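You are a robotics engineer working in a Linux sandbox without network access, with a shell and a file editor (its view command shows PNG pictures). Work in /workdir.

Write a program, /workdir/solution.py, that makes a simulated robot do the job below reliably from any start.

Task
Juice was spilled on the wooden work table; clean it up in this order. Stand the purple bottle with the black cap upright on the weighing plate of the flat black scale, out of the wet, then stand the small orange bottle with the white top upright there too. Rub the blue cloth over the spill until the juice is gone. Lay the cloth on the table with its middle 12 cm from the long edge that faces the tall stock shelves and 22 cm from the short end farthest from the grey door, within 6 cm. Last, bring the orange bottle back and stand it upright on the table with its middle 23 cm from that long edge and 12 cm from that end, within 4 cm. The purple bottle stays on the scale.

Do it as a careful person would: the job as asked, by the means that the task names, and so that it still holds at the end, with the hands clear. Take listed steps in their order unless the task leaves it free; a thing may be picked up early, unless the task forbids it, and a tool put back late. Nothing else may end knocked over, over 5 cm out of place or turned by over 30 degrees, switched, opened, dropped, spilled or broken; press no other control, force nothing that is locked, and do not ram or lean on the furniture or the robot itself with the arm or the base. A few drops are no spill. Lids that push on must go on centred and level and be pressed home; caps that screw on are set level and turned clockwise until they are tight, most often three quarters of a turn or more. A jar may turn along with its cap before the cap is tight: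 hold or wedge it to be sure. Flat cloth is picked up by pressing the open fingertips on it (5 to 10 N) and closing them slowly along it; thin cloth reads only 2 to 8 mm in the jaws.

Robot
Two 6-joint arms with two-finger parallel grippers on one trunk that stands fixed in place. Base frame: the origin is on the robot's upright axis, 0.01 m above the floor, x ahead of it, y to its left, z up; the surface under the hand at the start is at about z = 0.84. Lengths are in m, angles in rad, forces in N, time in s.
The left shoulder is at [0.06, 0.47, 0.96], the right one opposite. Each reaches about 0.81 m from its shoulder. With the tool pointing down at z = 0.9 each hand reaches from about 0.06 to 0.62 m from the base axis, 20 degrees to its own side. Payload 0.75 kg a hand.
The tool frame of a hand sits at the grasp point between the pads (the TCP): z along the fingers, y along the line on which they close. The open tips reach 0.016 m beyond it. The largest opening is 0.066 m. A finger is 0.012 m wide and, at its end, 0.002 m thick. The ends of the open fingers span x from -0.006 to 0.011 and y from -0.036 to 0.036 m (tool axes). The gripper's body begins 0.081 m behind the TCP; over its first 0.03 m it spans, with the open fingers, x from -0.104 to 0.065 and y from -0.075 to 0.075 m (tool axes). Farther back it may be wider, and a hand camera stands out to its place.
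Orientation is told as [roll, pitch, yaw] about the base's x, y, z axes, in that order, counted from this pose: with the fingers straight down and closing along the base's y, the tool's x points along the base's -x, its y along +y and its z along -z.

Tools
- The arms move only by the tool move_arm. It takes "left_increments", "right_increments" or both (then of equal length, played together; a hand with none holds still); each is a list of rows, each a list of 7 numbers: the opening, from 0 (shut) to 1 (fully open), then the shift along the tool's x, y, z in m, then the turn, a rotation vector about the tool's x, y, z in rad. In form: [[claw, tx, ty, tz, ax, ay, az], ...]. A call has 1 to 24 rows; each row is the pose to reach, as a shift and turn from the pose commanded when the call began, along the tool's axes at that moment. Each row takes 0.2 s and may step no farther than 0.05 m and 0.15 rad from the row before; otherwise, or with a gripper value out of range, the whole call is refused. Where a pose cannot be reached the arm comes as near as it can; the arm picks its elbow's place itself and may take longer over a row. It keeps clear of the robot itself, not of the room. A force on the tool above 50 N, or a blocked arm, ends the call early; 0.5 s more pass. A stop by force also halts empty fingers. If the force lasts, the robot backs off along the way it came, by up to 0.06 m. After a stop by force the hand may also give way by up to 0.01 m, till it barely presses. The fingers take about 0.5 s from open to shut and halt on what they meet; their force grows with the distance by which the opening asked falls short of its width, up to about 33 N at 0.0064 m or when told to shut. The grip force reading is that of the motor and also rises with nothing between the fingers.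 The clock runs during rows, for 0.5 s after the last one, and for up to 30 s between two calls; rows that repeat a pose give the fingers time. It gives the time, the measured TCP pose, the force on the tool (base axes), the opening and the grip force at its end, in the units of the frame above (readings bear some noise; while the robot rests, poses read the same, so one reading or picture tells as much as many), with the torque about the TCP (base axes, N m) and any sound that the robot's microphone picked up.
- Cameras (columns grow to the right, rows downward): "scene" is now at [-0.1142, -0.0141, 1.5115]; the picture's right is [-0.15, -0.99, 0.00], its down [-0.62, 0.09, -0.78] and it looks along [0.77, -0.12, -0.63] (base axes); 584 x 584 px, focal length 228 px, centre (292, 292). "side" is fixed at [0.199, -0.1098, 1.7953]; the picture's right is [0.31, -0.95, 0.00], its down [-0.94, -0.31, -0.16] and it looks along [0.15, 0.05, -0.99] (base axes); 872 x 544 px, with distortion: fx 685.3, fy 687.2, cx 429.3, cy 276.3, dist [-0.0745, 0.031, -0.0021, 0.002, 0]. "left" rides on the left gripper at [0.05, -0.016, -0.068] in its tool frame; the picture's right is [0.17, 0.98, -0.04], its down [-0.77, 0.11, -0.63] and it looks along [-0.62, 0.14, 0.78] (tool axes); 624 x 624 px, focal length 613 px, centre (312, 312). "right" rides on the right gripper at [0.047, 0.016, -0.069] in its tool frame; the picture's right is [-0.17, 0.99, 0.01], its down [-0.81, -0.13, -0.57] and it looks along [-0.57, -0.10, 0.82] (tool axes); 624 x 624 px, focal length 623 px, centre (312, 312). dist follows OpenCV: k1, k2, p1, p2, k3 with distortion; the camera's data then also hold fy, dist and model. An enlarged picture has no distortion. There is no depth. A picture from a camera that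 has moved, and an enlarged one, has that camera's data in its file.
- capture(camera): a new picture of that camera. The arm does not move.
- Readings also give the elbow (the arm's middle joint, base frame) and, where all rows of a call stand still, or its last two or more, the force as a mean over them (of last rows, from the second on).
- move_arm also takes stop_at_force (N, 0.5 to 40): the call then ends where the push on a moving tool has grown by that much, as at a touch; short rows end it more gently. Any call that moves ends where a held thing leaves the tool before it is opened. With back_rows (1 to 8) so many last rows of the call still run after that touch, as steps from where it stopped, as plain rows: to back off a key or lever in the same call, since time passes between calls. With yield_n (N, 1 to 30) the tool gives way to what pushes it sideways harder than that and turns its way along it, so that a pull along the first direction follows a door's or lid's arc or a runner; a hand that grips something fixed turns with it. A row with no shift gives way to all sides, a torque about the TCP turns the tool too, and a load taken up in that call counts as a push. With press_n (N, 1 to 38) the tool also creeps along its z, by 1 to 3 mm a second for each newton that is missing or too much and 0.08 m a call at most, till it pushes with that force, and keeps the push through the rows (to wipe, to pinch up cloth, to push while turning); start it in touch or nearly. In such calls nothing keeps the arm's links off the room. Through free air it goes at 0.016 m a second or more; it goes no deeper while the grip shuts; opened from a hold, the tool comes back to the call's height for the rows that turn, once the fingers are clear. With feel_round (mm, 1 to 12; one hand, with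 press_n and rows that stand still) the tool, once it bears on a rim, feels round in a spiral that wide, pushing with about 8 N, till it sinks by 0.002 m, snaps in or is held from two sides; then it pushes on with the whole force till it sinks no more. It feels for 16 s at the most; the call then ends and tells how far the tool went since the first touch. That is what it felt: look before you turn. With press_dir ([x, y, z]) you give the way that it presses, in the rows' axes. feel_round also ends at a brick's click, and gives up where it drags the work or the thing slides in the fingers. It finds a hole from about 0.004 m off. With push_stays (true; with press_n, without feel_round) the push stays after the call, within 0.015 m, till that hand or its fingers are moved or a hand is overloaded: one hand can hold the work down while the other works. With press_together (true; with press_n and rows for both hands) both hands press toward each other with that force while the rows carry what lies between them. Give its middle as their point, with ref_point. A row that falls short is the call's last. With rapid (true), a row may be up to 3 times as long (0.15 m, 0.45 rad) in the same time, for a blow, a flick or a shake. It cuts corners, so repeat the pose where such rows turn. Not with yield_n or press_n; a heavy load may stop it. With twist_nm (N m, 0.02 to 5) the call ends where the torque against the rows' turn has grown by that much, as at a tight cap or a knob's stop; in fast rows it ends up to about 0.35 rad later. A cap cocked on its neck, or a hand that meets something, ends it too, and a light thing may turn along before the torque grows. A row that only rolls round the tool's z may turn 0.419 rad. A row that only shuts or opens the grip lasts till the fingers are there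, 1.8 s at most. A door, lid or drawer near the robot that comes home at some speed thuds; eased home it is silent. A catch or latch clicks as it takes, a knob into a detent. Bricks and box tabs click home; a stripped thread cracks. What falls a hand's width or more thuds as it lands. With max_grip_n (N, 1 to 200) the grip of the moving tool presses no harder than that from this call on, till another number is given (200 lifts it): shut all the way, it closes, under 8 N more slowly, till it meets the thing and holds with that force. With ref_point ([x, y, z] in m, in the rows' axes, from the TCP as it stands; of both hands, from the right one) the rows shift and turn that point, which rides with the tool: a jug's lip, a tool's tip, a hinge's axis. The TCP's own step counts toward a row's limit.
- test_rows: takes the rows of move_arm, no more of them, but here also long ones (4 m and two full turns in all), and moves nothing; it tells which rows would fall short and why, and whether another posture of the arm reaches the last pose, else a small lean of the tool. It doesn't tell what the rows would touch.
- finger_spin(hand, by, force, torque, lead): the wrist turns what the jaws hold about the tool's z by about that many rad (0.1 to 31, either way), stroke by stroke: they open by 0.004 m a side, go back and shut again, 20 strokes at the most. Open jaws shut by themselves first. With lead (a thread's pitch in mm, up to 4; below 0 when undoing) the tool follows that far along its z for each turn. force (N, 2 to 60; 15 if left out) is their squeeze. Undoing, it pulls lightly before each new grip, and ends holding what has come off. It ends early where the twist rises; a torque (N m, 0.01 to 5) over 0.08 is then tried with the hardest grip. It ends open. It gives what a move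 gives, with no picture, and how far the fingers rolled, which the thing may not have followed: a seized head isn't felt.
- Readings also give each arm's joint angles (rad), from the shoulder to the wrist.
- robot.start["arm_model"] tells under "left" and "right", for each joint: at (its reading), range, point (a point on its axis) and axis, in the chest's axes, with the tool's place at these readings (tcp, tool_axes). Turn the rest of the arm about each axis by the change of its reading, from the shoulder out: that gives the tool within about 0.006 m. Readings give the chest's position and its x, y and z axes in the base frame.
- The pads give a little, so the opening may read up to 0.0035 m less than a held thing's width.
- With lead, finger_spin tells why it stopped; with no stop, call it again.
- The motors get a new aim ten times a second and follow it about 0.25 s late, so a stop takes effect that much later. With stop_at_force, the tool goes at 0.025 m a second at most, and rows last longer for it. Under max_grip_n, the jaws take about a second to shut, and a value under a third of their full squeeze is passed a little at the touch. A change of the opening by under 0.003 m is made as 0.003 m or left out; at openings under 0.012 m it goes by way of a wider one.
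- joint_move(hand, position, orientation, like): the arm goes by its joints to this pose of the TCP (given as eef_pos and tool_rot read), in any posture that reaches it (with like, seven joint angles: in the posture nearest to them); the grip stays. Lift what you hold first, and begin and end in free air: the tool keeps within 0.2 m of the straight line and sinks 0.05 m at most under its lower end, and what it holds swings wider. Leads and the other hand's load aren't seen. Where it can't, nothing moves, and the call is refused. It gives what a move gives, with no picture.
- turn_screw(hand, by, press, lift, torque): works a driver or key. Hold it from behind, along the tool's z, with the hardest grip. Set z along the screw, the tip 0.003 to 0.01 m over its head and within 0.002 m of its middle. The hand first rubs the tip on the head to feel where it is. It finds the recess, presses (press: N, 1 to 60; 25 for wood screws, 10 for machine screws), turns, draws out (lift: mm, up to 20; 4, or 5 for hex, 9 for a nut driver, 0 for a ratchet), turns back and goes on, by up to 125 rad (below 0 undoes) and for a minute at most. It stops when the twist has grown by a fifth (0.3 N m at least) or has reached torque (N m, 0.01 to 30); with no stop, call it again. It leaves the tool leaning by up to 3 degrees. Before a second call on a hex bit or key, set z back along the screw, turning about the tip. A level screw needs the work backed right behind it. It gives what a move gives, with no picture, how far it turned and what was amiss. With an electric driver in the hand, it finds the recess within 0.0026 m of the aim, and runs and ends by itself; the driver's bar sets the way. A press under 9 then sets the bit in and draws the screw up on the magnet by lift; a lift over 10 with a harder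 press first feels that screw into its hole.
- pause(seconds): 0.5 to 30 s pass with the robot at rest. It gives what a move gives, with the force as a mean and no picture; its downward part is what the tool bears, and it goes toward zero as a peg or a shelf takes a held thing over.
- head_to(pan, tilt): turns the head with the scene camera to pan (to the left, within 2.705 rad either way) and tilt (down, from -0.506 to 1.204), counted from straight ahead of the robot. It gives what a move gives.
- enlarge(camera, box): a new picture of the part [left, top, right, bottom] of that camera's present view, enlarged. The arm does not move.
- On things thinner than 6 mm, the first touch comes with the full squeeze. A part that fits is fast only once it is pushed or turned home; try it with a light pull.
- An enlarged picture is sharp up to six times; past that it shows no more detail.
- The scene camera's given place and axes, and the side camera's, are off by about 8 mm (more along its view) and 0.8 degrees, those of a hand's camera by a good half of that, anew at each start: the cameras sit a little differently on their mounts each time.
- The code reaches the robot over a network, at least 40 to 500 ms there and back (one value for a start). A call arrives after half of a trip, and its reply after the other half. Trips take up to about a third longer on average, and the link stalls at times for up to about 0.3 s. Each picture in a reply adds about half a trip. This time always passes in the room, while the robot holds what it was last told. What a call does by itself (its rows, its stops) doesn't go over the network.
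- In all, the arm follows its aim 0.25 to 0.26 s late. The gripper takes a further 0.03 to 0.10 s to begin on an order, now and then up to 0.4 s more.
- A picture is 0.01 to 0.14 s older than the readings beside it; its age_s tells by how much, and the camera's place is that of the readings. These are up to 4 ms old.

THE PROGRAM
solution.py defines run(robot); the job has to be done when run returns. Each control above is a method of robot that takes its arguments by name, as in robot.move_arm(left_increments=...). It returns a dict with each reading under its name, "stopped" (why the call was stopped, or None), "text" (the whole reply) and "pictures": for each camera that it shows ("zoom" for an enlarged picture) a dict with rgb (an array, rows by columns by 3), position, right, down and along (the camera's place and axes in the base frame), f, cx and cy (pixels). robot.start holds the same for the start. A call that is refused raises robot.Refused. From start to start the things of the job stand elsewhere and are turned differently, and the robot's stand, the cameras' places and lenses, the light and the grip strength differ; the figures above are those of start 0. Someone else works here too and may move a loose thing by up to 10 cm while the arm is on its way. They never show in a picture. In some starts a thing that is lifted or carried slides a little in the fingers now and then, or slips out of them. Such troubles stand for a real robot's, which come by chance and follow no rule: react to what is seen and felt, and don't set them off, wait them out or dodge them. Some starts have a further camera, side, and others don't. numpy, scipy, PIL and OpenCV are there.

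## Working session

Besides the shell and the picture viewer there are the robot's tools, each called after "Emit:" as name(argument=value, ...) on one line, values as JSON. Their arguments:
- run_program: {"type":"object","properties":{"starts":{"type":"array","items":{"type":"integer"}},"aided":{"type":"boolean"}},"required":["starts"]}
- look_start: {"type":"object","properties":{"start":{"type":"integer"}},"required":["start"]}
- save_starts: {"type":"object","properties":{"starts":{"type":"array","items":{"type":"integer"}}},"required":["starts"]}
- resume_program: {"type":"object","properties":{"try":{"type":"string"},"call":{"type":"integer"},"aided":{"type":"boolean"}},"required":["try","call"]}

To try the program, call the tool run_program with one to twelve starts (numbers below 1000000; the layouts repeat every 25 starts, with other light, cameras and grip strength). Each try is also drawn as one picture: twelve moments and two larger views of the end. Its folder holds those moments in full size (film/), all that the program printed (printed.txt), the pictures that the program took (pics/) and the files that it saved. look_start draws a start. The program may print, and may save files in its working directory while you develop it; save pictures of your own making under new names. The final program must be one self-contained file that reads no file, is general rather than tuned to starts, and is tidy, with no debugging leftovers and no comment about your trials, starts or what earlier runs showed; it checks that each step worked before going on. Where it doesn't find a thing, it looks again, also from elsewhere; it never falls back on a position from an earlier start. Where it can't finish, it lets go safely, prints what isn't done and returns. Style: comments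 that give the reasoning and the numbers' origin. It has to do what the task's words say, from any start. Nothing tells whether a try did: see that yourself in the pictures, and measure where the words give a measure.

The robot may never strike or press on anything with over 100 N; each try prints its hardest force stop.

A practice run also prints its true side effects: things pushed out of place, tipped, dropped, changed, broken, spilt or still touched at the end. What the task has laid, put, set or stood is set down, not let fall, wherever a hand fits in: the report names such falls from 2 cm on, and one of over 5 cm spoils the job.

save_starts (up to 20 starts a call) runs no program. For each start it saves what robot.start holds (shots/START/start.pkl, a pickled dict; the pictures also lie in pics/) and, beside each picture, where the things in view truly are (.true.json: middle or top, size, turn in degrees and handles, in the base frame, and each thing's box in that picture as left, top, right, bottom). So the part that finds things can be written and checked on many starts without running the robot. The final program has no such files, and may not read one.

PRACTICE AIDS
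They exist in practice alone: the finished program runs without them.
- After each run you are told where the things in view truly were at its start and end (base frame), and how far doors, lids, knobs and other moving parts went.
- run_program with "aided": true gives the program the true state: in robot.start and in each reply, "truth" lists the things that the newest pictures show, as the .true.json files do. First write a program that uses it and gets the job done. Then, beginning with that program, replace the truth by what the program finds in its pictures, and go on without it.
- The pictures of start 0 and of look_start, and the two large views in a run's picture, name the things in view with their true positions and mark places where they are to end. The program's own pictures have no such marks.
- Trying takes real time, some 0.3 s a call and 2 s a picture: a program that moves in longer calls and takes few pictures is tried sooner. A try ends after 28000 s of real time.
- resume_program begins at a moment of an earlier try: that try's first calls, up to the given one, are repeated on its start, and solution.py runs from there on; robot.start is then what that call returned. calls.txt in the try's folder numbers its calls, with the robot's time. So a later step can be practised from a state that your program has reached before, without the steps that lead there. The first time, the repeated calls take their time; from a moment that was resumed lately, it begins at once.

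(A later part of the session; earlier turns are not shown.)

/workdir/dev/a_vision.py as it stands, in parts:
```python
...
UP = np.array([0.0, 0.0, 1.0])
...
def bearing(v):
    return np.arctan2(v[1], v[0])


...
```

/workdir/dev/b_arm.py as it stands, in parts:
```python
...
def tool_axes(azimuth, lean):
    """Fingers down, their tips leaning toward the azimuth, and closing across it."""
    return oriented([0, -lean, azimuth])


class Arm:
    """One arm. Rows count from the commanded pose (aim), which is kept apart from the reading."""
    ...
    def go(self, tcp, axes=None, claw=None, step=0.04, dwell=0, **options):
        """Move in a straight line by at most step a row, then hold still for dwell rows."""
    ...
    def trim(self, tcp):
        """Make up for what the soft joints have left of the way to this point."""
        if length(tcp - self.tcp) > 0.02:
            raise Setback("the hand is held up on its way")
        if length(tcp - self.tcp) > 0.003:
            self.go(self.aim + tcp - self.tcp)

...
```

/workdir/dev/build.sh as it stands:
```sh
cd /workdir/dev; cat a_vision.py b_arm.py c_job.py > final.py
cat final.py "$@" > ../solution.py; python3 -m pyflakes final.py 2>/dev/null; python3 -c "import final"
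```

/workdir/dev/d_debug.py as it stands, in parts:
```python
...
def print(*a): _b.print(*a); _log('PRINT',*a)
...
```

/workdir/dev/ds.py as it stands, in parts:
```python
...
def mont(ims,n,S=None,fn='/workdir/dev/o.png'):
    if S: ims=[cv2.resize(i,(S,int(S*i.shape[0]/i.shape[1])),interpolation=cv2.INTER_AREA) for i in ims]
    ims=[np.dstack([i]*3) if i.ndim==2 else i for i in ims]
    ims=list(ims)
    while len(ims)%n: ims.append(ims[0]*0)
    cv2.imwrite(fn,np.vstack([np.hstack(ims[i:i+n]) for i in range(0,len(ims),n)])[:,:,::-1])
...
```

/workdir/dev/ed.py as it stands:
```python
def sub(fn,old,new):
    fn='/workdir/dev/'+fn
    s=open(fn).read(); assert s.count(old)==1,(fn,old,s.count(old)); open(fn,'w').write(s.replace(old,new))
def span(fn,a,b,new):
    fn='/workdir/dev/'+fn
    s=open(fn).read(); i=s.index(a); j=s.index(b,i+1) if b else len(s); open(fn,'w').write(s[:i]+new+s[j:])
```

Emit:
run_program(starts=[100,102,103,105,106,107,109,112,114,129], aided=true)

```text
start 100: the program ran to its end; ended at 393 s after 266 calls; force stops 0; side effects: none; picture: runs/018_start100/film.png
truly, at the start (base frame, m): talc bottle middle [0.333, -0.033, 0.898], turned 146.0 degrees; table scale pan top [0.441, -0.231, 0.858], turned -176.0 degrees; guest shampoo bottle middle [0.49, 0.207, 0.877], turned -144.0 degrees; blue cleaning cloth middle [0.574, 0.022, 0.841], its own corners [[0.646, 0.103, 0.841], [0.499, 0.093, 0.841], [0.505, -0.054, 0.841], [0.652, -0.044, 0.841]], 100% lying open; work table top [1.224, 0.285, 0.84], turned -174.0 degrees; talc cap middle [0.333, -0.033, 0.95], turned 146.0 degrees; table scale tare button middle [0.379, -0.131, 0.859], slid to -0.0 (shut 0.0, open 0.002); table scale middle [0.44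, -0.213, 0.849], turned -176.0 degrees; guest shampoo flip top middle [0.489, 0.208, 0.919], turned to -0.0 degrees (shut 0.0, open 150.0)
truly, at the end (base frame, m): talc bottle middle [0.468, -0.251, 0.916], turned 117.0 degrees; table scale pan top [0.441, -0.231, 0.858], turned -176.0 degrees; guest shampoo bottle middle [0.414, 0.107, 0.877], turned -165.0 degrees; blue cleaning cloth middle [0.491, 0.24, 0.846], its own corners [[0.469, 0.31, 0.841], [0.411, 0.245, 0.841], [0.516, 0.151, 0.841], [0.535, 0.233, 0.841]], 59% lying open; work table top [1.224, 0.285, 0.84], turned -174.0 degrees; talc cap middle [0.468, -0.251, 0.968], turned 117.0 degrees; table scale middle [0.44, -0.213, 0.849], turned -176.0 degrees; guest shampoo flip top middle [0.413, 0.108, 0.919], turned to -0.0 degrees (shut 0.0, open 150.0); table scale tare button middle [0.379, -0.131, 0.859], slid to -0.0 (shut 0.0, open 0.002)
truly, parts that move: table scale tare button slides from 0 (shut) to 2 (open) mm: -0 at the start, -0 to -0 on the way, -0 at the end; guest shampoo flip top turns from 0 (shut) to 150 (open) degrees: -0 at the start, -0 to -0 on the way, -0 at the end; plasters drawer slides from 0 (shut) to 272 (open) mm: 0 at the start, 0 to 0 on the way, 0 at the end; water softener tap turns from 0 (shut) to 90 (open) degrees: 0 at the start, 0 to 0 on the way, 0 at the end; nail care drawer slides from 0 (shut) to 272 (open) mm: 0 at the start, 0 to 0 on the way, 0 at the end
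The job is done.

start 102: the program ran to its end; ended at 368 s after 250 calls; force stops 0; side effects: none; picture: runs/018_start102/film.png
truly, at the start (base frame, m): talc bottle middle [0.436, -0.09, 0.907], turned 90.0 degrees; table scale pan top [0.459, -0.276, 0.867], turned 175.0 degrees; guest shampoo bottle middle [0.5, 0.088, 0.886], turned 79.0 degrees; blue cleaning cloth middle [0.594, -0.035, 0.85], its own corners [[0.673, 0.038, 0.85], [0.526, 0.042, 0.85], [0.518, -0.105, 0.85], [0.665, -0.109, 0.85]], 100% lying open; work table top [1.267, 0.164, 0.849], turned -180.0 degrees; talc cap middle [0.436, -0.09, 0.959], turned 90.0 degrees; guest shampoo flip top middle [0.501, 0.088, 0.928], turned to -0.0 degrees (shut 0.0, open 150.0); table scale tare button middle [0.412, -0.167, 0.868], slid to -0.0 (shut 0.0, open 0.002); table scale middle [0.46, -0.258, 0.858], turned 175.0 degrees
truly, at the end (base frame, m): talc bottle middle [0.478, -0.307, 0.925], turned 65.0 degrees; table scale pan top [0.459, -0.276, 0.867], turned 175.0 degrees; guest shampoo bottle middle [0.44, 0.07, 0.886], turned 65.0 degrees; blue cleaning cloth middle [0.514, 0.173, 0.857], its own corners [[0.531, 0.096, 0.854], [0.484, 0.226, 0.85], [0.443, 0.193, 0.85], [0.554, 0.12, 0.873]], 51% lying open; work table top [1.267, 0.164, 0.849], turned -180.0 degrees; talc cap middle [0.478, -0.307, 0.977], turned 65.0 degrees; table scale middle [0.46, -0.258, 0.858], turned 175.0 degrees; table scale tare button middle [0.412, -0.167, 0.868], slid to -0.0 (shut 0.0, open 0.002); guest shampoo flip top middle [0.441, 0.069, 0.928], turned to -0.0 degrees (shut 0.0, open 150.0)
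truly, parts that move: guest shampoo flip top turns from 0 (shut) to 150 (open) degrees: -0 at the start, -0 to -0 on the way, -0 at the end; table scale tare button slides from 0 (shut) to 2 (open) mm: -0 at the start, -0 to -0 on the way, -0 at the end; water softener tap turns from 0 (shut) to 90 (open) degrees: 0 at the start, 0 to 0 on the way, 0 at the end; plasters drawer slides from 0 (shut) to 272 (open) mm: 0 at the start, 0 to 0 on the way, 0 at the end
The job is done.

start 103: the program ran to its end; ended at 376 s after 284 calls; force stops 0; side effects: none; picture: runs/018_start103/film.png
truly, at the start (base frame, m): talc bottle middle [0.306, 0.005, 0.914], turned -107.0 degrees; table scale pan top [0.404, -0.221, 0.874], turned 178.0 degrees; guest shampoo bottle middle [0.36, 0.28, 0.893], turned 155.0 degrees; blue cleaning cloth middle [0.546, 0.03, 0.857], its own corners [[0.623, 0.105, 0.857], [0.476, 0.106, 0.857], [0.471, -0.041, 0.857], [0.619, -0.042, 0.857]], 100% lying open; work table top [1.214, 0.243, 0.856], turned -179.0 degrees; talc cap middle [0.306, 0.005, 0.966], turned -107.0 degrees; table scale tare button middle [0.353, -0.114, 0.875], slid to -0.0 (shut 0.0, open 0.002); guest shampoo flip top middle [0.361, 0.281, 0.935], turned to -0.0 degrees (shut 0.0, open 150.0); table scale middle [0.404, -0.203, 0.865], turned 178.0 degrees
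truly, at the end (base frame, m): talc bottle middle [0.431, -0.253, 0.932], turned -139.0 degrees; table scale pan top [0.404, -0.221, 0.874], turned 177.0 degrees; guest shampoo bottle middle [0.391, 0.144, 0.893], turned 127.0 degrees; blue cleaning cloth middle [0.472, 0.251, 0.864], its own corners [[0.495, 0.22, 0.857], [0.426, 0.279, 0.857], [0.398, 0.236, 0.857], [0.529, 0.188, 0.857]], 55% lying open; work table top [1.214, 0.243, 0.856], turned -179.0 degrees; talc cap middle [0.431, -0.253, 0.984], turned -139.0 degrees; guest shampoo flip top middle [0.392, 0.145, 0.935], turned to -0.0 degrees (shut 0.0, open 150.0); table scale middle [0.404, -0.203, 0.865], turned 177.0 degrees; table scale tare button middle [0.353, -0.114, 0.875], slid to -0.0 (shut 0.0, open 0.002)
truly, parts that move: table scale tare button slides from 0 (shut) to 2 (open) mm: -0 at the start, -0 to -0 on the way, -0 at the end; guest shampoo flip top turns from 0 (shut) to 150 (open) degrees: -0 at the start, -0 to 0.3 on the way, -0 at the end; plasters drawer slides from 0 (shut) to 272 (open) mm: 0 at the start, 0 to 0 on the way, 0 at the end; water softener tap turns from 0 (shut) to 90 (open) degrees: 0 at the start, 0 to 0 on the way, 0 at the end; nail care drawer slides from 0 (shut) to 272 (open) mm: 0 at the start, 0 to 0 on the way, 0 at the end
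Trying again: stopped in row 7 (left hand): the held thing left the tool; the commanded pose is now the measured one
The job is done.

start 105: the program ran to its end; ended at 344 s after 243 calls; force stops 0; side effects: none; picture: runs/018_start105/film.png
truly, at the start (base frame, m): talc bottle middle [0.394, -0.168, 0.906], turned 96.0 degrees; table scale pan top [0.433, -0.34, 0.866], turned 178.0 degrees; guest shampoo bottle middle [0.508, 0.054, 0.885], turned 92.0 degrees; blue cleaning cloth middle [0.583, -0.109, 0.849], its own corners [[0.665, -0.04, 0.849], [0.518, -0.029, 0.849], [0.503, -0.175, 0.849], [0.65, -0.186, 0.849]], 100% lying open; work table top [1.263, 0.059, 0.848], turned 177.0 degrees; talc cap middle [0.394, -0.168, 0.958], turned 96.0 degrees; table scale tare button middle [0.382, -0.234, 0.867], slid to -0.0 (shut 0.0, open 0.002); table scale middle [0.434, -0.322, 0.857], turned 178.0 degrees; guest shampoo flip top middle [0.51, 0.054, 0.927], turned to -0.0 degrees (shut 0.0, open 150.0)
truly, at the end (base frame, m): talc bottle middle [0.455, -0.365, 0.924], turned 68.0 degrees; table scale pan top [0.433, -0.34, 0.866], turned 178.0 degrees; guest shampoo bottle middle [0.432, 0.003, 0.885], turned 97.0 degrees; blue cleaning cloth middle [0.537, 0.1, 0.857], its own corners [[0.499, 0.037, 0.849], [0.588, 0.085, 0.858], [0.508, 0.162, 0.874], [0.498, 0.086, 0.849]], 43% lying open; work table top [1.263, 0.059, 0.848], turned 177.0 degrees; talc cap middle [0.455, -0.365, 0.976], turned 68.0 degrees; table scale middle [0.434, -0.322, 0.857], turned 178.0 degrees; table scale tare button middle [0.382, -0.234, 0.867], slid to -0.0 (shut 0.0, open 0.002)
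truly, parts that move: table scale tare button slides from 0 (shut) to 2 (open) mm: -0 at the start, -0 to -0 on the way, -0 at the end; guest shampoo flip top turns from 0 (shut) to 150 (open) degrees: -0 at the start, -0 to -0 on the way, -0 at the end; plasters drawer slides from 0 (shut) to 272 (open) mm: 0 at the start, 0 to 0 on the way, 0 at the end; water softener tap turns from 0 (shut) to 90 (open) degrees: 0 at the start, 0 to 0 on the way, 0 at the end
The job is done.

start 106: the program ran to its end; ended at 354 s after 252 calls; force stops 0; side effects: none; picture: runs/018_start106/film.png
truly, at the start (base frame, m): talc bottle middle [0.453, -0.085, 0.908], turned -44.0 degrees; table scale pan top [0.426, -0.268, 0.868], turned -178.0 degrees; guest shampoo bottle middle [0.519, 0.127, 0.887], turned -108.0 degrees; blue cleaning cloth middle [0.582, -0.054, 0.851], its own corners [[0.664, 0.015, 0.851], [0.518, 0.026, 0.851], [0.503, -0.12, 0.851], [0.65, -0.131, 0.851]], 100% lying open; work table top [1.263, 0.112, 0.85], turned 177.0 degrees; talc cap middle [0.453, -0.085, 0.96], turned -44.0 degrees; table scale tare button middle [0.367, -0.166, 0.869], slid to -0.0 (shut 0.0, open 0.002); table scale middle [0.426, -0.25, 0.859], turned -178.0 degrees; guest shampoo flip top middle [0.518, 0.127, 0.929], turned to -0.0 degrees (shut 0.0, open 150.0)
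truly, at the end (base frame, m): talc bottle middle [0.453, -0.298, 0.926], turned -64.0 degrees; table scale pan top [0.426, -0.268, 0.868], turned -178.0 degrees; guest shampoo bottle middle [0.436, 0.06, 0.887], turned -121.0 degrees; blue cleaning cloth middle [0.536, 0.151, 0.86], its own corners [[0.554, 0.116, 0.851], [0.551, 0.228, 0.851], [0.474, 0.125, 0.851], [0.554, 0.081, 0.851]], 44% lying open; work table top [1.263, 0.112, 0.85], turned 177.0 degrees; talc cap middle [0.453, -0.298, 0.978], turned -64.0 degrees; table scale middle [0.426, -0.25, 0.859], turned -178.0 degrees; guest shampoo flip top middle [0.435, 0.061, 0.929], turned to -0.0 degrees (shut 0.0, open 150.0)
truly, parts that move: table scale tare button slides from 0 (shut) to 2 (open) mm: -0 at the start, -0 to -0 on the way, -0 at the end; guest shampoo flip top turns from 0 (shut) to 150 (open) degrees: -0 at the start, -0 to -0 on the way, -0 at the end; water softener tap turns from 0 (shut) to 90 (open) degrees: 0 at the start, 0 to 0 on the way, 0 at the end
Trying again: the cloth has been moved
The job is done.

start 107: the program ran to its end; ended at 392 s after 238 calls; force stops 0; side effects: none; picture: runs/018_start107/film.png
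truly, at the start (base frame, m): talc bottle middle [0.433, -0.058, 0.903], turned 110.0 degrees; table scale pan top [0.392, -0.273, 0.863], turned -176.0 degrees; guest shampoo bottle middle [0.301, 0.191, 0.882], turned 171.0 degrees; blue cleaning cloth middle [0.544, -0.024, 0.846], its own corners [[0.622, 0.05, 0.846], [0.475, 0.053, 0.846], [0.468, -0.094, 0.846], [0.615, -0.097, 0.846]], 100% lying open; work table top [1.215, 0.179, 0.845], turned -180.0 degrees; talc cap middle [0.433, -0.058, 0.955], turned 110.0 degrees; table scale tare button middle [0.33, -0.172, 0.864], slid to -0.0 (shut 0.0, open 0.002); guest shampoo flip top middle [0.302, 0.192, 0.924], turned to -0.0 degrees (shut 0.0, open 150.0); table scale middle [0.391, -0.255, 0.854], turned -176.0 degrees; water softener tap middle [0.748, -0.193, 1.08], turned to 0.0 degrees (shut 0.0, open 90.0)
truly, at the end (base frame, m): talc bottle middle [0.421, -0.3, 0.921], turned 92.0 degrees; table scale pan top [0.392, -0.273, 0.863], turned -176.0 degrees; guest shampoo bottle middle [0.387, 0.088, 0.882], turned 162.0 degrees; blue cleaning cloth middle [0.471, 0.199, 0.851], its own corners [[0.512, 0.182, 0.846], [0.434, 0.257, 0.846], [0.402, 0.169, 0.846], [0.461, 0.133, 0.846]], 55% lying open; work table top [1.215, 0.179, 0.845], turned -180.0 degrees; talc cap middle [0.421, -0.3, 0.973], turned 92.0 degrees; table scale middle [0.391, -0.255, 0.854], turned -176.0 degrees; table scale tare button middle [0.33, -0.172, 0.864], slid to -0.0 (shut 0.0, open 0.002); guest shampoo flip top middle [0.388, 0.089, 0.924], turned to -0.0 degrees (shut 0.0, open 150.0)
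truly, parts that move: table scale tare button slides from 0 (shut) to 2 (open) mm: -0 at the start, -0 to -0 on the way, -0 at the end; guest shampoo flip top turns from 0 (shut) to 150 (open) degrees: -0 at the start, -0 to -0 on the way, -0 at the end; water softener tap turns from 0 (shut) to 90 (open) degrees: 0 at the start, 0 to 0 on the way, 0 at the end; plasters drawer slides from 0 (shut) to 272 (open) mm: 0 at the start, 0 to 0 on the way, 0 at the end
The job is done.

start 109: the program ran to its end; ended at 503 s after 267 calls; force stops 0; side effects: none; picture: runs/018_start109/film.png
truly, at the start (base frame, m): talc bottle middle [0.443, -0.096, 0.913], turned -120.0 degrees; table scale pan top [0.43, -0.288, 0.873], turned 171.0 degrees; guest shampoo bottle middle [0.569, 0.11, 0.892], turned 51.0 degrees; blue cleaning cloth middle [0.612, -0.081, 0.856], its own corners [[0.698, -0.016, 0.856], [0.552, 0.003, 0.856], [0.528, -0.142, 0.856], [0.675, -0.162, 0.856]], 100% lying open; work table top [1.302, 0.044, 0.855], turned 174.0 degrees; talc cap middle [0.443, -0.096, 0.965], turned -120.0 degrees; table scale tare button middle [0.392, -0.176, 0.874], slid to -0.0 (shut 0.0, open 0.002); table scale middle [0.433, -0.27, 0.864], turned 171.0 degrees; guest shampoo flip top middle [0.569, 0.109, 0.934], turned to -0.0 degrees (shut 0.0, open 150.0)
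truly, at the end (base frame, m): talc bottle middle [0.448, -0.315, 0.931], turned -142.0 degrees; table scale pan top [0.43, -0.288, 0.873], turned 171.0 degrees; guest shampoo bottle middle [0.466, 0.04, 0.892], turned 32.0 degrees; blue cleaning cloth middle [0.585, 0.143, 0.866], its own corners [[0.608, 0.082, 0.856], [0.606, 0.205, 0.856], [0.522, 0.126, 0.856], [0.634, 0.097, 0.878]], 47% lying open; work table top [1.302, 0.044, 0.855], turned 174.0 degrees; talc cap middle [0.448, -0.315, 0.983], turned -142.0 degrees; table scale middle [0.433, -0.27, 0.864], turned 171.0 degrees; table scale tare button middle [0.392, -0.176, 0.874], slid to -0.0 (shut 0.0, open 0.002)
truly, parts that move: table scale tare button slides from 0 (shut) to 2 (open) mm: -0 at the start, -0 to -0 on the way, -0 at the end; guest shampoo flip top turns from 0 (shut) to 150 (open) degrees: -0 at the start, -0 to -0 on the way, -0 at the end; water softener tap turns from 0 (shut) to 90 (open) degrees: 0 at the start, 0 to 0 on the way, 0 at the end
The job is done.

start 112: the program ran to its end; ended at 436 s after 261 calls; force stops 0; side effects: table shampoo tipped; table shampoo on the floor; table shampoo was dropped, not set down; picture: runs/018_start112/film.png
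truly, at the start (base frame, m): talc bottle middle [0.417, -0.082, 0.917], turned -57.0 degrees; table scale pan top [0.388, -0.256, 0.877], turned -178.0 degrees; guest shampoo bottle middle [0.424, 0.185, 0.896], turned -161.0 degrees; blue cleaning cloth middle [0.555, -0.03, 0.86], its own corners [[0.638, 0.04, 0.86], [0.491, 0.051, 0.86], [0.475, -0.095, 0.86], [0.622, -0.107, 0.86]], 100% lying open; work table top [1.237, 0.134, 0.859], turned 177.0 degrees; talc cap middle [0.417, -0.082, 0.969], turned -57.0 degrees; table scale tare button middle [0.329, -0.154, 0.878], slid to -0.0 (shut 0.0, open 0.002); guest shampoo flip top middle [0.424, 0.186, 0.937], turned to -0.0 degrees (shut 0.0, open 150.0); table scale middle [0.387, -0.238, 0.868], turned -178.0 degrees; water softener tap middle [0.742, -0.21, 1.094], turned to 0.0 degrees (shut 0.0, open 90.0)
truly, at the end (base frame, m): talc bottle middle [0.415, -0.289, 0.935], turned -79.0 degrees; table scale pan top [0.388, -0.256, 0.877], turned -178.0 degrees; guest shampoo bottle middle [-0.018, -0.303, 0.023], turned 154.0 degrees; blue cleaning cloth middle [0.484, 0.194, 0.864], its own corners [[0.532, 0.145, 0.86], [0.474, 0.244, 0.86], [0.423, 0.209, 0.86], [0.484, 0.123, 0.86]], 40% lying open; work table top [1.237, 0.134, 0.859], turned 177.0 degrees; talc cap middle [0.415, -0.289, 0.987], turned -79.0 degrees; table scale middle [0.387, -0.238, 0.868], turned -178.0 degrees; table scale tare button middle [0.329, -0.154, 0.878], slid to -0.0 (shut 0.0, open 0.002)
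truly, parts that move: table scale tare button slides from 0 (shut) to 2 (open) mm: -0 at the start, -0 to -0 on the way, -0 at the end; guest shampoo flip top turns from 0 (shut) to 150 (open) degrees: -0 at the start, -0 to -0 on the way, 0 at the end; water softener tap turns from 0 (shut) to 90 (open) degrees: 0 at the start, 0 to 0 on the way, 0 at the end; plasters drawer slides from 0 (shut) to 272 (open) mm: 0 at the start, 0 to 0 on the way, 0 at the end
Trying again: stopped in row 6 (right hand): the held thing left the tool; the commanded pose is now the measured one
Trying again: stopped in row 1 (right hand): the held thing left the tool; the commanded pose is now the measured one
Stopped: the orange bottle is nowhere to be seen. Not done: the orange bottle back onto the table, the last check.

start 114: the program ran to its end; ended at 435 s after 294 calls; force stops 0; side effects: none; picture: runs/018_start114/film.png
truly, at the start (base frame, m): talc bottle middle [0.328, -0.087, 0.903], turned 98.0 degrees; table scale pan top [0.399, -0.271, 0.863], turned -176.0 degrees; guest shampoo bottle middle [0.322, 0.27, 0.882], turned 87.0 degrees; blue cleaning cloth middle [0.545, -0.044, 0.846], its own corners [[0.622, 0.031, 0.846], [0.475, 0.032, 0.846], [0.47, -0.115, 0.846], [0.617, -0.116, 0.846]], 100% lying open; work table top [1.213, 0.169, 0.846], turned -179.0 degrees; talc cap middle [0.328, -0.087, 0.955], turned 98.0 degrees; table scale tare button middle [0.337, -0.171, 0.865], slid to -0.0 (shut 0.0, open 0.002); table scale middle [0.398, -0.253, 0.854], turned -176.0 degrees; guest shampoo flip top middle [0.323, 0.27, 0.924], turned to -0.0 degrees (shut 0.0, open 150.0); water softener middle [0.763, -0.237, 1.013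], turned 138.0 degrees
truly, at the end (base frame, m): talc bottle middle [0.428, -0.298, 0.921], turned 67.0 degrees; table scale pan top [0.399, -0.271, 0.863], turned -176.0 degrees; guest shampoo bottle middle [0.387, 0.064, 0.882], turned 67.0 degrees; blue cleaning cloth middle [0.469, 0.168, 0.85], its own corners [[0.47, 0.241, 0.846], [0.404, 0.193, 0.846], [0.424, 0.142, 0.846], [0.489, 0.107, 0.846]], 45% lying open; work table top [1.213, 0.169, 0.846], turned -179.0 degrees; talc cap middle [0.428, -0.298, 0.973], turned 67.0 degrees; table scale middle [0.398, -0.253, 0.854], turned -176.0 degrees; table scale tare button middle [0.337, -0.171, 0.865], slid to -0.0 (shut 0.0, open 0.002); guest shampoo flip top middle [0.388, 0.064, 0.924], turned to -0.0 degrees (shut 0.0, open 150.0)
truly, parts that move: table scale tare button slides from 0 (shut) to 2 (open) mm: -0 at the start, -0 to -0 on the way, -0 at the end; guest shampoo flip top turns from 0 (shut) to 150 (open) degrees: -0 at the start, -0 to -0 on the way, -0 at the end; plasters drawer slides from 0 (shut) to 272 (open) mm: 0 at the start, 0 to 0 on the way, 0 at the end; water softener tap turns from 0 (shut) to 90 (open) degrees: 0 at the start, 0 to 0 on the way, 0 at the end
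Trying again: stopped in row 1 (left hand): the held thing left the tool; the commanded pose is now the measured one
The job is done.

start 129: the program ran to its end; ended at 336 s after 258 calls; force stops 0; side effects: none; picture: runs/018_start129/film.png
truly, at the start (base frame, m): talc bottle middle [0.281, 0.047, 0.905], turned -82.0 degrees; table scale pan top [0.389, -0.267, 0.865], turned -179.0 degrees; guest shampoo bottle middle [0.337, 0.287, 0.884], turned 142.0 degrees; blue cleaning cloth middle [0.54, -0.028, 0.848], its own corners [[0.616, 0.048, 0.848], [0.469, 0.048, 0.848], [0.465, -0.099, 0.848], [0.613, -0.099, 0.848]], 100% lying open; work table top [1.207, 0.188, 0.847], turned -178.0 degrees; talc cap middle [0.281, 0.047, 0.957], turned -82.0 degrees; guest shampoo flip top middle [0.337, 0.288, 0.925], turned to -0.0 degrees (shut 0.0, open 150.0); table scale tare button middle [0.332, -0.164, 0.866], slid to -0.0 (shut 0.0, open 0.002); table scale middle [0.388, -0.249, 0.856], turned -179.0 degrees
truly, at the end (base frame, m): talc bottle middle [0.413, -0.3, 0.923], turned -117.0 degrees; table scale pan top [0.389, -0.267, 0.865], turned -179.0 degrees; guest shampoo bottle middle [0.386, 0.078, 0.884], turned 115.0 degrees; blue cleaning cloth middle [0.468, 0.19, 0.853], its own corners [[0.492, 0.143, 0.848], [0.461, 0.257, 0.848], [0.403, 0.225, 0.848], [0.49, 0.121, 0.848]], 41% lying open; work table top [1.207, 0.188, 0.847], turned -178.0 degrees; talc cap middle [0.413, -0.3, 0.975], turned -117.0 degrees; table scale middle [0.388, -0.249, 0.856], turned -179.0 degrees; table scale tare button middle [0.332, -0.164, 0.866], slid to -0.0 (shut 0.0, open 0.002); guest shampoo flip top middle [0.387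, 0.079, 0.925], turned to -0.0 degrees (shut 0.0, open 150.0); water softener tap middle [0.716, -0.227, 1.082], turned to 0.0 degrees (shut 0.0, open 90.0)
truly, parts that move: guest shampoo flip top turns from 0 (shut) to 150 (open) degrees: -0 at the start, -0 to -0 on the way, -0 at the end; table scale tare button slides from 0 (shut) to 2 (open) mm: -0 at the start, -0 to -0 on the way, -0 at the end; water softener tap turns from 0 (shut) to 90 (open) degrees: 0 at the start, 0 to 0 on the way, 0 at the end; plasters drawer slides from 0 (shut) to 272 (open) mm: 0 at the start, 0 to 0 on the way, 0 at the end
solution.py:1264: RuntimeWarning: invalid value encountered in arccos
  _wrap(Job,'land_on_cloth',lambda r,j,a,s,ax,c,f: f"z={r:.4f} exp={a.from_map(s)[2]:.4f} roll={ax[2,1]:.3f}/{a.axes[2,1]:.3f} lean={np.arccos(-ax[2,2]):.2f} claw={c}")
The job is done.
```

```bash
cd /workdir/runs && f=018_start112/out.txt; n=$(grep -n 'PRINT Trying' $f | head -1 | cut -d: -f1); sed -n "$((n-12)),\$p" $f | grep -v 'park\|search<find_b' | sed -e 's/ P\[[^]]*\]\/[0-9]*//' -e 's/ C\[[^]]*\]\/[0-9.]*//' | cut -c1-175 | head -70
```

```text
 355.5 .pic 66 right home_in<move_bottle<stand
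 355.5 fit_bottle right foot[ 0.349 -0.245  0.877] axis[-0.02  0.01  1.  ] wrist[ 0.02 -0.01 -0.02] m=0.74
 357.6 .mv r close_on<move_bottle<stand 3 [ 0.337 -0.247  0.924] w 0.0659  O[0.350 -0.243 0.877]/0  
 359.1 .mv r close_on<move_bottle<stand 3 [ 0.347 -0.245  0.906] w 0.0659  O[0.350 -0.243 0.877]/0  
 359.1 .pic 67 right close_on<move_bottle<stand
 359.1 fit_bottle right foot[ 0.35  -0.246  0.874] axis[0.01 0.02 1.  ] wrist[ 0.03 -0.02 -0.01] m=0.72
 360.9 .mv r trim<close_on<move_bottle 1 [ 0.349 -0.247  0.905] w 0.0659  O[0.350 -0.243 0.877]/0  
 363.1 .mv r close_on<move_bottle<stand 1 [ 0.351 -0.246  0.905] w 0.0317  O[0.351 -0.244 0.877]/0  
 364.8 .mv r carry<move_bottle<stand 4 [ 0.348 -0.249  0.936] w 0.0317  O[0.348 -0.247 0.908]/2  
 364.8 .pic 68 right check_hold<carry<move_bottle
 364.8 check_hold foot[0.016 0.001 0.026] axis[-0.51  0.01 -0.86] wrist[ 0.03 -0.02 -0.01] m=0.72 kept=True base[ 0.346 -0.249  0.905] O[0.348 -0.247 0.908]/2
 368.0 .mv r glide<carry<move_bottle 7 [ 0.359 -0.182  0.937] w 0.0163  O[0.348 -0.184 0.876]/2 STOP stopped in row 6 (right hand): the held thing left the tool; the commanded
 368.0 PRINT Trying again: stopped in row 6 (right hand): the held thing left the tool; the commanded pose is now the measured one
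 370.4 .mv r touch_down<let_go<free_hands 8 [ 0.361 -0.18   0.937] w 0.0163  O[0.350 -0.182 0.876]/3  
 373.1 .mv r work_fingers<let_go<free_hands 5 [ 0.361 -0.18   0.937] w 0.0659  O[0.349 -0.180 0.877]/0  
 374.8 .mv r rise<let_go<free_hands 4 [ 0.36  -0.181  1.05 ] w 0.0659  O[0.349 -0.180 0.877]/0  
 378.2 .pic 70 scene close_up<finder<search
 378.2 postures upright 0.75 lying 0.47
 378.2 find_bottle orange foot[ 0.363 -0.168  0.868] axis[-0.02  0.01  1.  ] wrist[0. 0. 0.] m=0.75 meas[0.52  0.081] plate[0.08  0.033] O[0.349 -0.180 0.877]/0
 383.1 .mv r travel<home_in<move_bottle 9 [ 0.265 -0.268  1.067] w 0.0659  O[0.349 -0.180 0.877]/0  
 384.6 .mv r travel<home_in<move_bottle 3 [ 0.284 -0.246  1.009] w 0.0659  O[0.349 -0.180 0.877]/0  
 384.6 .pic 71 right home_in<move_bottle<stand
 384.6 fit_bottle right foot[ 0.349 -0.183  0.879] axis[-0.01  0.01  1.  ] wrist[ 0.03 -0.01 -0.02] m=0.78
 384.6 .pic 72 scene close_up<home_in<move_bottle
 384.6 fit_bottle scene foot[ 0.363 -0.168  0.868] axis[-0.02  0.01  1.  ] wrist[0. 0. 0.] m=0.75
 387.5 .mv r home_in<move_bottle<stand 4 [ 0.312 -0.218  0.953] w 0.0659  O[0.349 -0.180 0.877]/0  
 387.5 .pic 73 right home_in<move_bottle<stand
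 387.5 fit_bottle right foot[ 0.35  -0.181  0.877] axis[-0.02  0.01  1.  ] wrist[ 0.03 -0.02 -0.03] m=0.76
 389.6 .mv r close_on<move_bottle<stand 3 [ 0.343 -0.188  0.925] w 0.0659  O[0.349 -0.180 0.877]/0  
 391.1 .mv r close_on<move_bottle<stand 3 [ 0.347 -0.183  0.904] w 0.0659  O[0.349 -0.180 0.877]/0  
 391.1 .pic 74 right close_on<move_bottle<stand
 391.1 fit_bottle right foot[ 0.349 -0.183  0.876] axis[0.   0.02 1.  ] wrist[ 0.03  0.01 -0.01] m=0.74
 392.9 .mv r trim<close_on<move_bottle 1 [ 0.348 -0.183  0.904] w 0.0659  O[0.349 -0.180 0.877]/0  
 395.1 .mv r close_on<move_bottle<stand 1 [ 0.349 -0.184  0.905] w 0.0317  O[0.350 -0.181 0.877]/0  
 396.8 .mv r carry<move_bottle<stand 4 [ 0.349 -0.184  0.938] w 0.026  O[0.336 -0.192 0.874]/25  
 396.8 .pic 75 right check_hold<carry<move_bottle
 396.8 check_hold foot[0.014 0.001 0.025] axis[-0.5   0.02 -0.86] wrist[ 0.03  0.01 -0.01] m=0.74 kept=True base[ 0.348 -0.184  0.909] O[0.251 -0.222 0.829]/119
 398.9 .mv r glide<carry<move_bottle 7 [ 0.349 -0.182  0.941] w 0.0  O[-0.018 -0.303 0.001]/97 STOP stopped in row 1 (right hand): the held thing left the tool; the commanded 
 398.9 PRINT Trying again: stopped in row 1 (right hand): the held thing left the tool; the commanded pose is now the measured one
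 401.3 .mv r work_fingers<let_go<free_hands 5 [ 0.349 -0.183  0.94 ] w 0.0659  O[-0.018 -0.303 0.001]/97  
 403.0 .mv r rise<let_go<free_hands 4 [ 0.35  -0.182  1.058] w 0.0659  O[-0.018 -0.303 0.001]/97  
 435.9 PRINT Stopped: the orange bottle is nowhere to be seen. Not done: the orange bottle back onto the table, the last check.
```

```bash
cd /workdir/runs && for s in 103 114 106; do echo == $s; grep -B6 -A3 'PRINT Trying' 018_start$s/out.txt | sed -e 's/ P\[[^]]*\]\/[0-9]*//' | cut -c1-170; done; grep find_bottle 018_start103/out.txt | grep -v pic | cut -c1-110
```

```text
== 103
  75.2 .mv l trim<close_on<move_bottle 1 [0.357 0.273 0.887] w 0.0661  O[0.360 0.280 0.856]/0 C[0.546 0.030]/1.0  
  77.2 .mv l close_on<move_bottle<stand 1 [0.359 0.273 0.887] w 0.0322  O[0.359 0.279 0.856]/0 C[0.546 0.030]/1.0  
  78.6 .mv l carry<move_bottle<stand 4 [0.356 0.274 0.921] w 0.0322  O[0.356 0.277 0.889]/2 C[0.546 0.030]/1.0  
  78.6 .pic 35 left check_hold<carry<move_bottle
  78.6 check_hold foot[ 0.01  -0.     0.029] axis[-0.32  0.02 -0.95] wrist[ 0.11  0.01 -0.03] m=0.68 kept=True base[0.355 0.274 0.89 ] O[0.356 0.277 0.890]/2 C[0.546 0.03
  81.4 .mv l glide<carry<move_bottle 7 [0.355 0.18  0.914] w 0.0148  O[0.342 0.198 0.856]/2 C[0.546 0.030]/1.0 STOP stopped in row 7 (left hand): the held thing left the 
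  81.4 PRINT Trying again: stopped in row 7 (left hand): the held thing left the tool; the commanded pose is now the measured one
  83.5 .mv l touch_down<let_go<free_hands 8 [0.357 0.177 0.914] w 0.0146  O[0.343 0.197 0.856]/3 C[0.546 0.030]/1.0  
  85.1 .mv l work_fingers<let_go<free_hands 5 [0.355 0.179 0.909] w 0.0658  O[0.343 0.198 0.856]/0 C[0.546 0.030]/1.0  
  86.5 .mv l rise<let_go<free_hands 4 [0.355 0.182 1.051] w 0.0658  O[0.343 0.198 0.856]/0 C[0.546 0.030]/1.0  
== 114
 215.2 .mv l touch_down<land_on_cloth<pinch_cloth 8 [ 0.455 -0.012  0.866] w 0.0658  O[0.359 -0.255 0.863]/0 C[0.450 -0.013]/0.87  
 216.7 .mv l touch_down<land_on_cloth<pinch_cloth 4 [ 0.455 -0.012  0.866] w 0.0658  O[0.359 -0.255 0.863]/0 C[0.450 -0.013]/0.87  
 216.7 land_on_cloth z=0.8657 exp=0.8464 roll=-0.023/-0.027 lean=0.30 claw=1
 227.5 .mv l work_fingers<pinch_cloth<wipe 22 [ 0.455 -0.016  0.866] w 0.0019  O[0.359 -0.255 0.863]/0 C[0.450 -0.018]/0.62  
 228.6 .mv l pinch_cloth<wipe<clear_juice 2 [ 0.452 -0.01   0.875] w 0.0  O[0.359 -0.255 0.863]/0 C[0.449 -0.015]/0.65  
 230.2 .mv l land_on_cloth<pinch_cloth<wipe 1 [ 0.452 -0.012  0.888] w 0.0  O[0.359 -0.255 0.863]/0 C[0.449 -0.015]/0.65 STOP stopped in row 1 (left hand): the held thing
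 230.2 PRINT Trying again: stopped in row 1 (left hand): the held thing left the tool; the commanded pose is now the measured one
 232.4 .mv l work_fingers<let_go<free_hands 5 [ 0.453 -0.011  0.888] w 0.066  O[0.359 -0.255 0.863]/0 C[0.449 -0.015]/0.65  
 234.1 .mv l rise<let_go<free_hands 5 [0.422 0.025 1.055] w 0.066  O[0.359 -0.255 0.863]/0 C[0.449 -0.015]/0.65  
 237.0 .mv l park<free_hands<mending 11 [0.322 0.442 1.115] w 0.066  O[0.359 -0.255 0.863]/0 C[0.449 -0.015]/0.65  
== 106
 181.1 .mv l touch_down<land_on_cloth<pinch_cloth 4 [0.474 0.    0.87 ] w 0.0125  O[0.386 -0.253 0.868]/0 C[0.489 -0.025]/0.98  
 181.1 land_on_cloth z=0.8698 exp=0.8514 roll=0.169/0.172 lean=0.34 claw=0.2
 182.6 .mv l land_on_cloth<pinch_cloth<wipe 4 [0.476 0.005 0.901] w 0.0128  O[0.386 -0.253 0.868]/0 C[0.489 -0.025]/0.98  
 184.0 .mv l land_on_cloth<pinch_cloth<wipe 3 [0.476 0.005 0.878] w 0.066  O[0.386 -0.253 0.868]/0 C[0.489 -0.025]/0.98  
 184.0 .pic 54 left land_on_cloth<pinch_cloth<wipe
 184.0 share 0.22
 184.0 PRINT Trying again: the cloth has been moved
 186.0 .mv l rise<let_go<free_hands 5 [0.445 0.034 1.042] w 0.066  O[0.386 -0.253 0.868]/0 C[0.489 -0.025]/0.98  
 188.9 .mv l park<free_hands<mending 11 [0.329 0.441 1.115] w 0.066  O[0.386 -0.253 0.868]/0 C[0.489 -0.025]/0.98  
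 189.8 .pic 55 scene overview<search<find_cloth
  15.9 find_bottle orange foot[0.366 0.283 0.85 ] axis[0.02 0.01 1.  ] wrist[0. 0. 0.] m=0.78 meas[0.09  0.095
  15.9 find_bottle purple foot[0.315 0.005 0.85 ] axis[-0.01 -0.    1.  ] wrist[0. 0. 0.] m=0.83 meas[0.367 0.
  53.7 find_bottle purple foot[ 0.443 -0.254  0.868] axis[-0.02 -0.    1.  ] wrist[0. 0. 0.] m=0.78 meas[0.63 
  62.3 find_bottle orange foot[0.365 0.283 0.85 ] axis[0.02 0.01 1.  ] wrist[0. 0. 0.] m=0.79 meas[0.091 0.095
  97.6 find_bottle orange foot[0.348 0.2   0.85 ] axis[0.01 0.   1.  ] wrist[0. 0. 0.] m=0.79 meas[0.173 0.076
 136.7 find_bottle orange foot[ 0.355 -0.005  0.85 ] axis[ 0.01 -0.    1.  ] wrist[0. 0. 0.] m=0.82 meas[0.378
 176.2 find_bottle orange foot[ 0.376 -0.203  0.868] axis[-0.04  0.01  1.  ] wrist[0. 0. 0.] m=0.82 meas[0.576
 324.5 find_bottle orange foot[ 0.376 -0.203  0.868] axis[-0.04  0.01  1.  ] wrist[0. 0. 0.] m=0.83 meas[0.576
 366.4 find_bottle orange foot[0.397 0.147 0.85 ] axis[ 0.01 -0.    1.  ] wrist[0. 0. 0.] m=0.79 meas[0.228 0.
 366.4 find_bottle purple foot[ 0.443 -0.254  0.868] axis[-0.02 -0.    1.  ] wrist[0. 0. 0.] m=0.78 meas[0.63 
 375.6 find_bottle orange foot[0.397 0.147 0.85 ] axis[ 0.01 -0.    1.  ] wrist[0. 0. 0.] m=0.78 meas[0.228 0.
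```

```bash
cd /workdir && grep -n . runs/018_start112/calls.txt | sed -n '212,240p' | cut -c1-110; cd dev; python3 - <<'EOF'
import pickle,ds,cv2
L=pickle.load(open('../runs/018_start112/log.pkl','rb'))
M=pickle.load(open('../runs/018_start106/log.pkl','rb'))
ds.mont([ds.lab(cv2.resize(e['pic']['rgb'],(330,330)),n) for n,e in [(str(i),L[i]) for i in (68,70,74,75)]+[('106/54',M[54])]],5)
print(L[74]['truth']['guest shampoo bottle']); print(L[74]['truth']['table scale tare button'])
EOF
```

```text
212:212 364.8 s move_arm
213:213 365.2 s capture
214:214 368.0 s move_arm
215:215 370.4 s move_arm
216:216 373.1 s move_arm
217:217 374.8 s move_arm
218:218 377.1 s move_arm
219:219 378.2 s joint_move
220:220 378.6 s enlarge
221:221 379.2 s enlarge
222:222 383.1 s move_arm
223:223 384.6 s move_arm
224:224 385.0 s capture
225:225 385.6 s enlarge
226:226 387.5 s move_arm
227:227 387.9 s capture
228:228 389.6 s move_arm
229:229 391.1 s move_arm
230:230 391.5 s capture
231:231 392.9 s move_arm
232:232 395.1 s move_arm
233:233 396.8 s move_arm
234:234 397.2 s capture
235:235 398.9 s move_arm
236:236 401.3 s move_arm
237:237 403.0 s move_arm
238:238 405.9 s move_arm
239:239 407.0 s joint_move
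240:240 407.3 s enlarge
{'name': 'guest shampoo bottle', 'centre': [0.349, -0.18, 0.914], 'size': [0.033, 0.033, 0.074], 'yaw': 149.0, 'tilt': 0, 'foot_top_z': [0.877, 0.95]}
{'name': 'table scale tare button', 'centre': [0.329, -0.154, 0.878], 'handles': [[0.329, -0.154, 0.879]], 'moves': 'slides', 'axis': [0.0, 0.0, -1.0], 'now': -0.0, 'shut_open': [0.0, 0.002]}
```

View /workdir/dev/o.png

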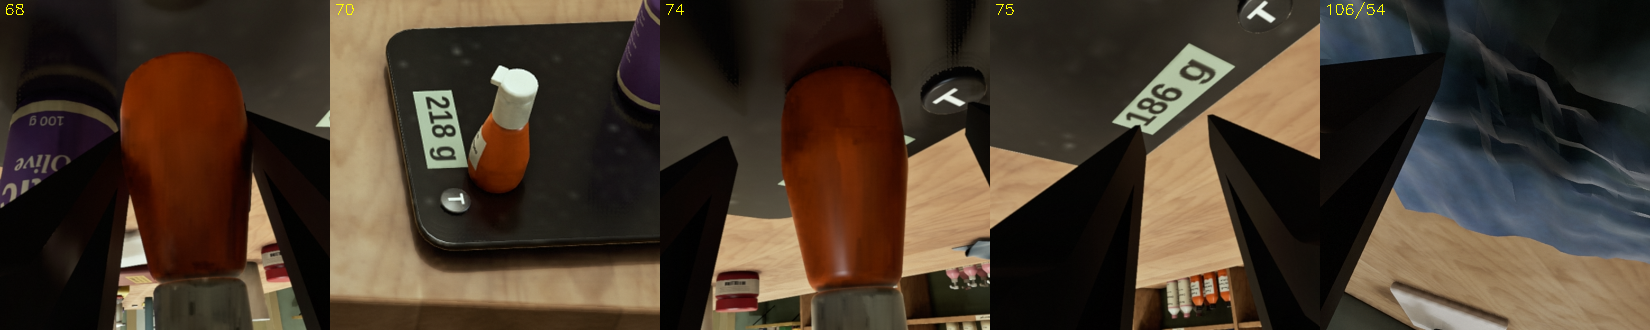

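```bash
cd /workdir/dev && cat > d_slip.py <<'EOF'


# ---- test only: grip, lift and carry from a resumed moment, printing the true place
import time
def run(robot):
    np.set_printoptions(precision=3, suppress=True)
    side,FORCE,DZ,way=PARAMS
    class Spy:
        start=robot.start
        def move_arm(s,**k):
            r=robot.move_arm(**k); show(r); return r
    def show(r):
        for t in r.get('truth',[]):
            if t['name']=='guest shampoo bottle': print(r.get('t'),r.get(side+'_eef_pos'),r.get(side+'_width'),r.get(side+'_finger_force'),t['centre'],t['tilt'])
    arm=Arm(Spy(),side)
    try:
        if DZ: arm.go(arm.aim+DZ*UP,dwell=1)
        arm.go(arm.aim,claw=0,max_grip_n=FORCE)
        arm.go(arm.aim+0.045*UP,step=0.015)
        show(robot.capture(camera=side))
        arm.go(arm.aim+way,step=0.014)
    except Setback as e: print(str(e)[:60])
    show(robot.capture(camera='scene')); show(robot.capture(camera='scene'))
EOF
echo "PARAMS=('right',5,0,np.array([0.015,0.08,0]))" > p.py; sh build.sh d_slip.py p.py
```

```text
(no output)
```

Emit:
resume_program(try="018_start112", call=231, aided=true)

```text
start 112: the program ran to its end; ended at 401 s after 4 calls; force stops 0; side effects: table shampoo tipped; table shampoo on the floor; table shampoo was dropped, not set down; picture: runs/019_start112/film.png
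truly, at the start (base frame, m): talc bottle middle [0.417, -0.082, 0.917], turned -57.0 degrees; table scale pan top [0.388, -0.256, 0.877], turned -178.0 degrees; guest shampoo bottle middle [0.424, 0.185, 0.896], turned -161.0 degrees; blue cleaning cloth middle [0.555, -0.03, 0.86], its own corners [[0.638, 0.04, 0.86], [0.491, 0.051, 0.86], [0.475, -0.095, 0.86], [0.622, -0.107, 0.86]], 100% lying open; work table top [1.237, 0.134, 0.859], turned 177.0 degrees; talc cap middle [0.417, -0.082, 0.969], turned -57.0 degrees; table scale tare button middle [0.329, -0.154, 0.878], slid to -0.0 (shut 0.0, open 0.002); guest shampoo flip top middle [0.424, 0.186, 0.937], turned to -0.0 degrees (shut 0.0, open 150.0); table scale middle [0.387, -0.238, 0.868], turned -178.0 degrees; water softener tap middle [0.742, -0.21, 1.094], turned to 0.0 degrees (shut 0.0, open 90.0)
truly, at the end (base frame, m): talc bottle middle [0.415, -0.289, 0.935], turned -79.0 degrees; table scale pan top [0.388, -0.256, 0.877], turned -178.0 degrees; guest shampoo bottle middle [0.036, -0.184, 0.06], turned 33.0 degrees; blue cleaning cloth middle [0.484, 0.194, 0.864], its own corners [[0.532, 0.145, 0.86], [0.474, 0.244, 0.86], [0.423, 0.209, 0.86], [0.484, 0.123, 0.86]], 40% lying open; work table top [1.237, 0.134, 0.859], turned 177.0 degrees; table scale tare button middle [0.329, -0.154, 0.878], slid to -0.0 (shut 0.0, open 0.002); table scale middle [0.387, -0.238, 0.868], turned -178.0 degrees; talc cap middle [0.415, -0.289, 0.987], turned -79.0 degrees; water softener tap middle [0.742, -0.21, 1.094], turned to 0.0 degrees (shut 0.0, open 90.0)
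truly, parts that move: table scale tare button slides from 0 (shut) to 2 (open) mm: -0 at the start, -0 to -0 on the way, -0 at the end; guest shampoo flip top turns from 0 (shut) to 150 (open) degrees: -0 at the start, -0 to -0 on the way, -0 at the end; water softener tap turns from 0 (shut) to 90 (open) degrees: 0 at the start, 0 to 0 on the way, 0 at the end
396.3 [0.349, -0.1823, 0.9053] 0.0323 6.1 [0.349, -0.179, 0.914] 0
399.7 [0.3479, -0.184, 0.94] 0.0 0.0 [0.035, -0.184, 0.06] 96
stopped in row 4 (right hand): the held thing left the tool;
None None None None [0.036, -0.184, 0.06] 96
None None None None [0.036, -0.184, 0.06] 96
```

```bash
cd /workdir/dev && python3 - <<'EOF'
from ed import *
sub('d_slip.py','side,FORCE,DZ,way=PARAMS','side,FORCE,DZ,LEAN,LIFT,way=PARAMS')
sub('d_slip.py','''        if DZ: arm.go(arm.aim+DZ*UP,dwell=1)
''','''        if DZ or LEAN is not None:
            p=arm.tcp+DZ*UP
            arm.go(p,None if LEAN is None else tool_axes(bearing(np.cross(arm.aim_axes[:,1],UP)),LEAN),dwell=1); arm.trim(p)
''')
sub('d_slip.py','0.045*UP','LIFT*UP')
EOF
echo "PARAMS=('right',20,0,0.0,0.045,np.array([0.015,0.08,0]))" > p.py; sh build.sh d_slip.py p.py
```

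```text
(no output)
```

Emit:
resume_program(try="018_start112", call=231, aided=true)

```text
start 112: the program ran to its end; ended at 402 s after 7 calls; force stops 0; side effects: table shampoo is still touched; picture: runs/020_start112/film.png
truly, at the start (base frame, m): talc bottle middle [0.417, -0.082, 0.917], turned -57.0 degrees; table scale pan top [0.388, -0.256, 0.877], turned -178.0 degrees; guest shampoo bottle middle [0.424, 0.185, 0.896], turned -161.0 degrees; blue cleaning cloth middle [0.555, -0.03, 0.86], its own corners [[0.638, 0.04, 0.86], [0.491, 0.051, 0.86], [0.475, -0.095, 0.86], [0.622, -0.107, 0.86]], 100% lying open; work table top [1.237, 0.134, 0.859], turned 177.0 degrees; talc cap middle [0.417, -0.082, 0.969], turned -57.0 degrees; table scale tare button middle [0.329, -0.154, 0.878], slid to -0.0 (shut 0.0, open 0.002); guest shampoo flip top middle [0.424, 0.186, 0.937], turned to -0.0 degrees (shut 0.0, open 150.0); table scale middle [0.387, -0.238, 0.868], turned -178.0 degrees; water softener tap middle [0.742, -0.21, 1.094], turned to 0.0 degrees (shut 0.0, open 90.0)
truly, at the end (base frame, m): talc bottle middle [0.415, -0.289, 0.935], turned -79.0 degrees; table scale pan top [0.388, -0.256, 0.877], turned -178.0 degrees; guest shampoo bottle middle [0.366, -0.102, 0.958], turned 149.0 degrees; blue cleaning cloth middle [0.484, 0.194, 0.864], its own corners [[0.532, 0.145, 0.86], [0.474, 0.244, 0.86], [0.423, 0.209, 0.86], [0.484, 0.123, 0.86]], 40% lying open; work table top [1.237, 0.134, 0.859], turned 177.0 degrees; table scale middle [0.387, -0.238, 0.868], turned -178.0 degrees; talc cap middle [0.415, -0.289, 0.987], turned -79.0 degrees; water softener tap middle [0.742, -0.21, 1.094],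 turned to 0.0 degrees (shut 0.0, open 90.0); plasters drawer middle [0.608, 0.16, 0.733], slid to 0.0 (shut 0.0, open 0.272); face cream lid middle [0.779, -0.018, 0.902], turned 177.0 degrees; face cream jar middle [0.779, -0.018, 0.882], turned 177.0 degrees
truly, parts that move: table scale tare button slides from 0 (shut) to 2 (open) mm: -0 at the start, -0 to -0 on the way, -0 at the end; guest shampoo flip top turns from 0 (shut) to 150 (open) degrees: -0 at the start, -0 to -0 on the way, -0 at the end; water softener tap turns from 0 (shut) to 90 (open) degrees: 0 at the start, 0 to 0 on the way, 0 at the end; plasters drawer slides from 0 (shut) to 272 (open) mm: 0 at the start, 0 to 0 on the way, 0 at the end
394.7 [0.3483, -0.1834, 0.9058] 0.0659 0.1 [0.349, -0.18, 0.914] 0
396.8 [0.3488, -0.1832, 0.9055] 0.0317 17.1 [0.351, -0.18, 0.914] 0
398.5 [0.3484, -0.1838, 0.9353] 0.0317 17.9 [0.351, -0.181, 0.943] 2
None None None None [0.351, -0.181, 0.944] 2
401.1 [0.3644, -0.1056, 0.9502] 0.0317 17.2 [0.366, -0.103, 0.958] 0
None None None None [0.366, -0.102, 0.958] 0
None None None None [0.366, -0.102, 0.958] 0
```

```bash
cd /workdir/dev && python3 - <<'EOF'
from ed import *
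sub('d_slip.py','p=arm.tcp+DZ*UP','p=arm.tcp+DZ*UP-BACK*np.cross(arm.aim_axes[:,1],UP)')
sub('d_slip.py','side,FORCE,DZ,LEAN','side,FORCE,DZ,BACK,LEAN')
EOF
echo "PARAMS=('right',20,0,0,0.535,0.045,np.array([0.015,0.08,0]))" > p.py; sh build.sh d_slip.py p.py
```

```text
(no output)
```

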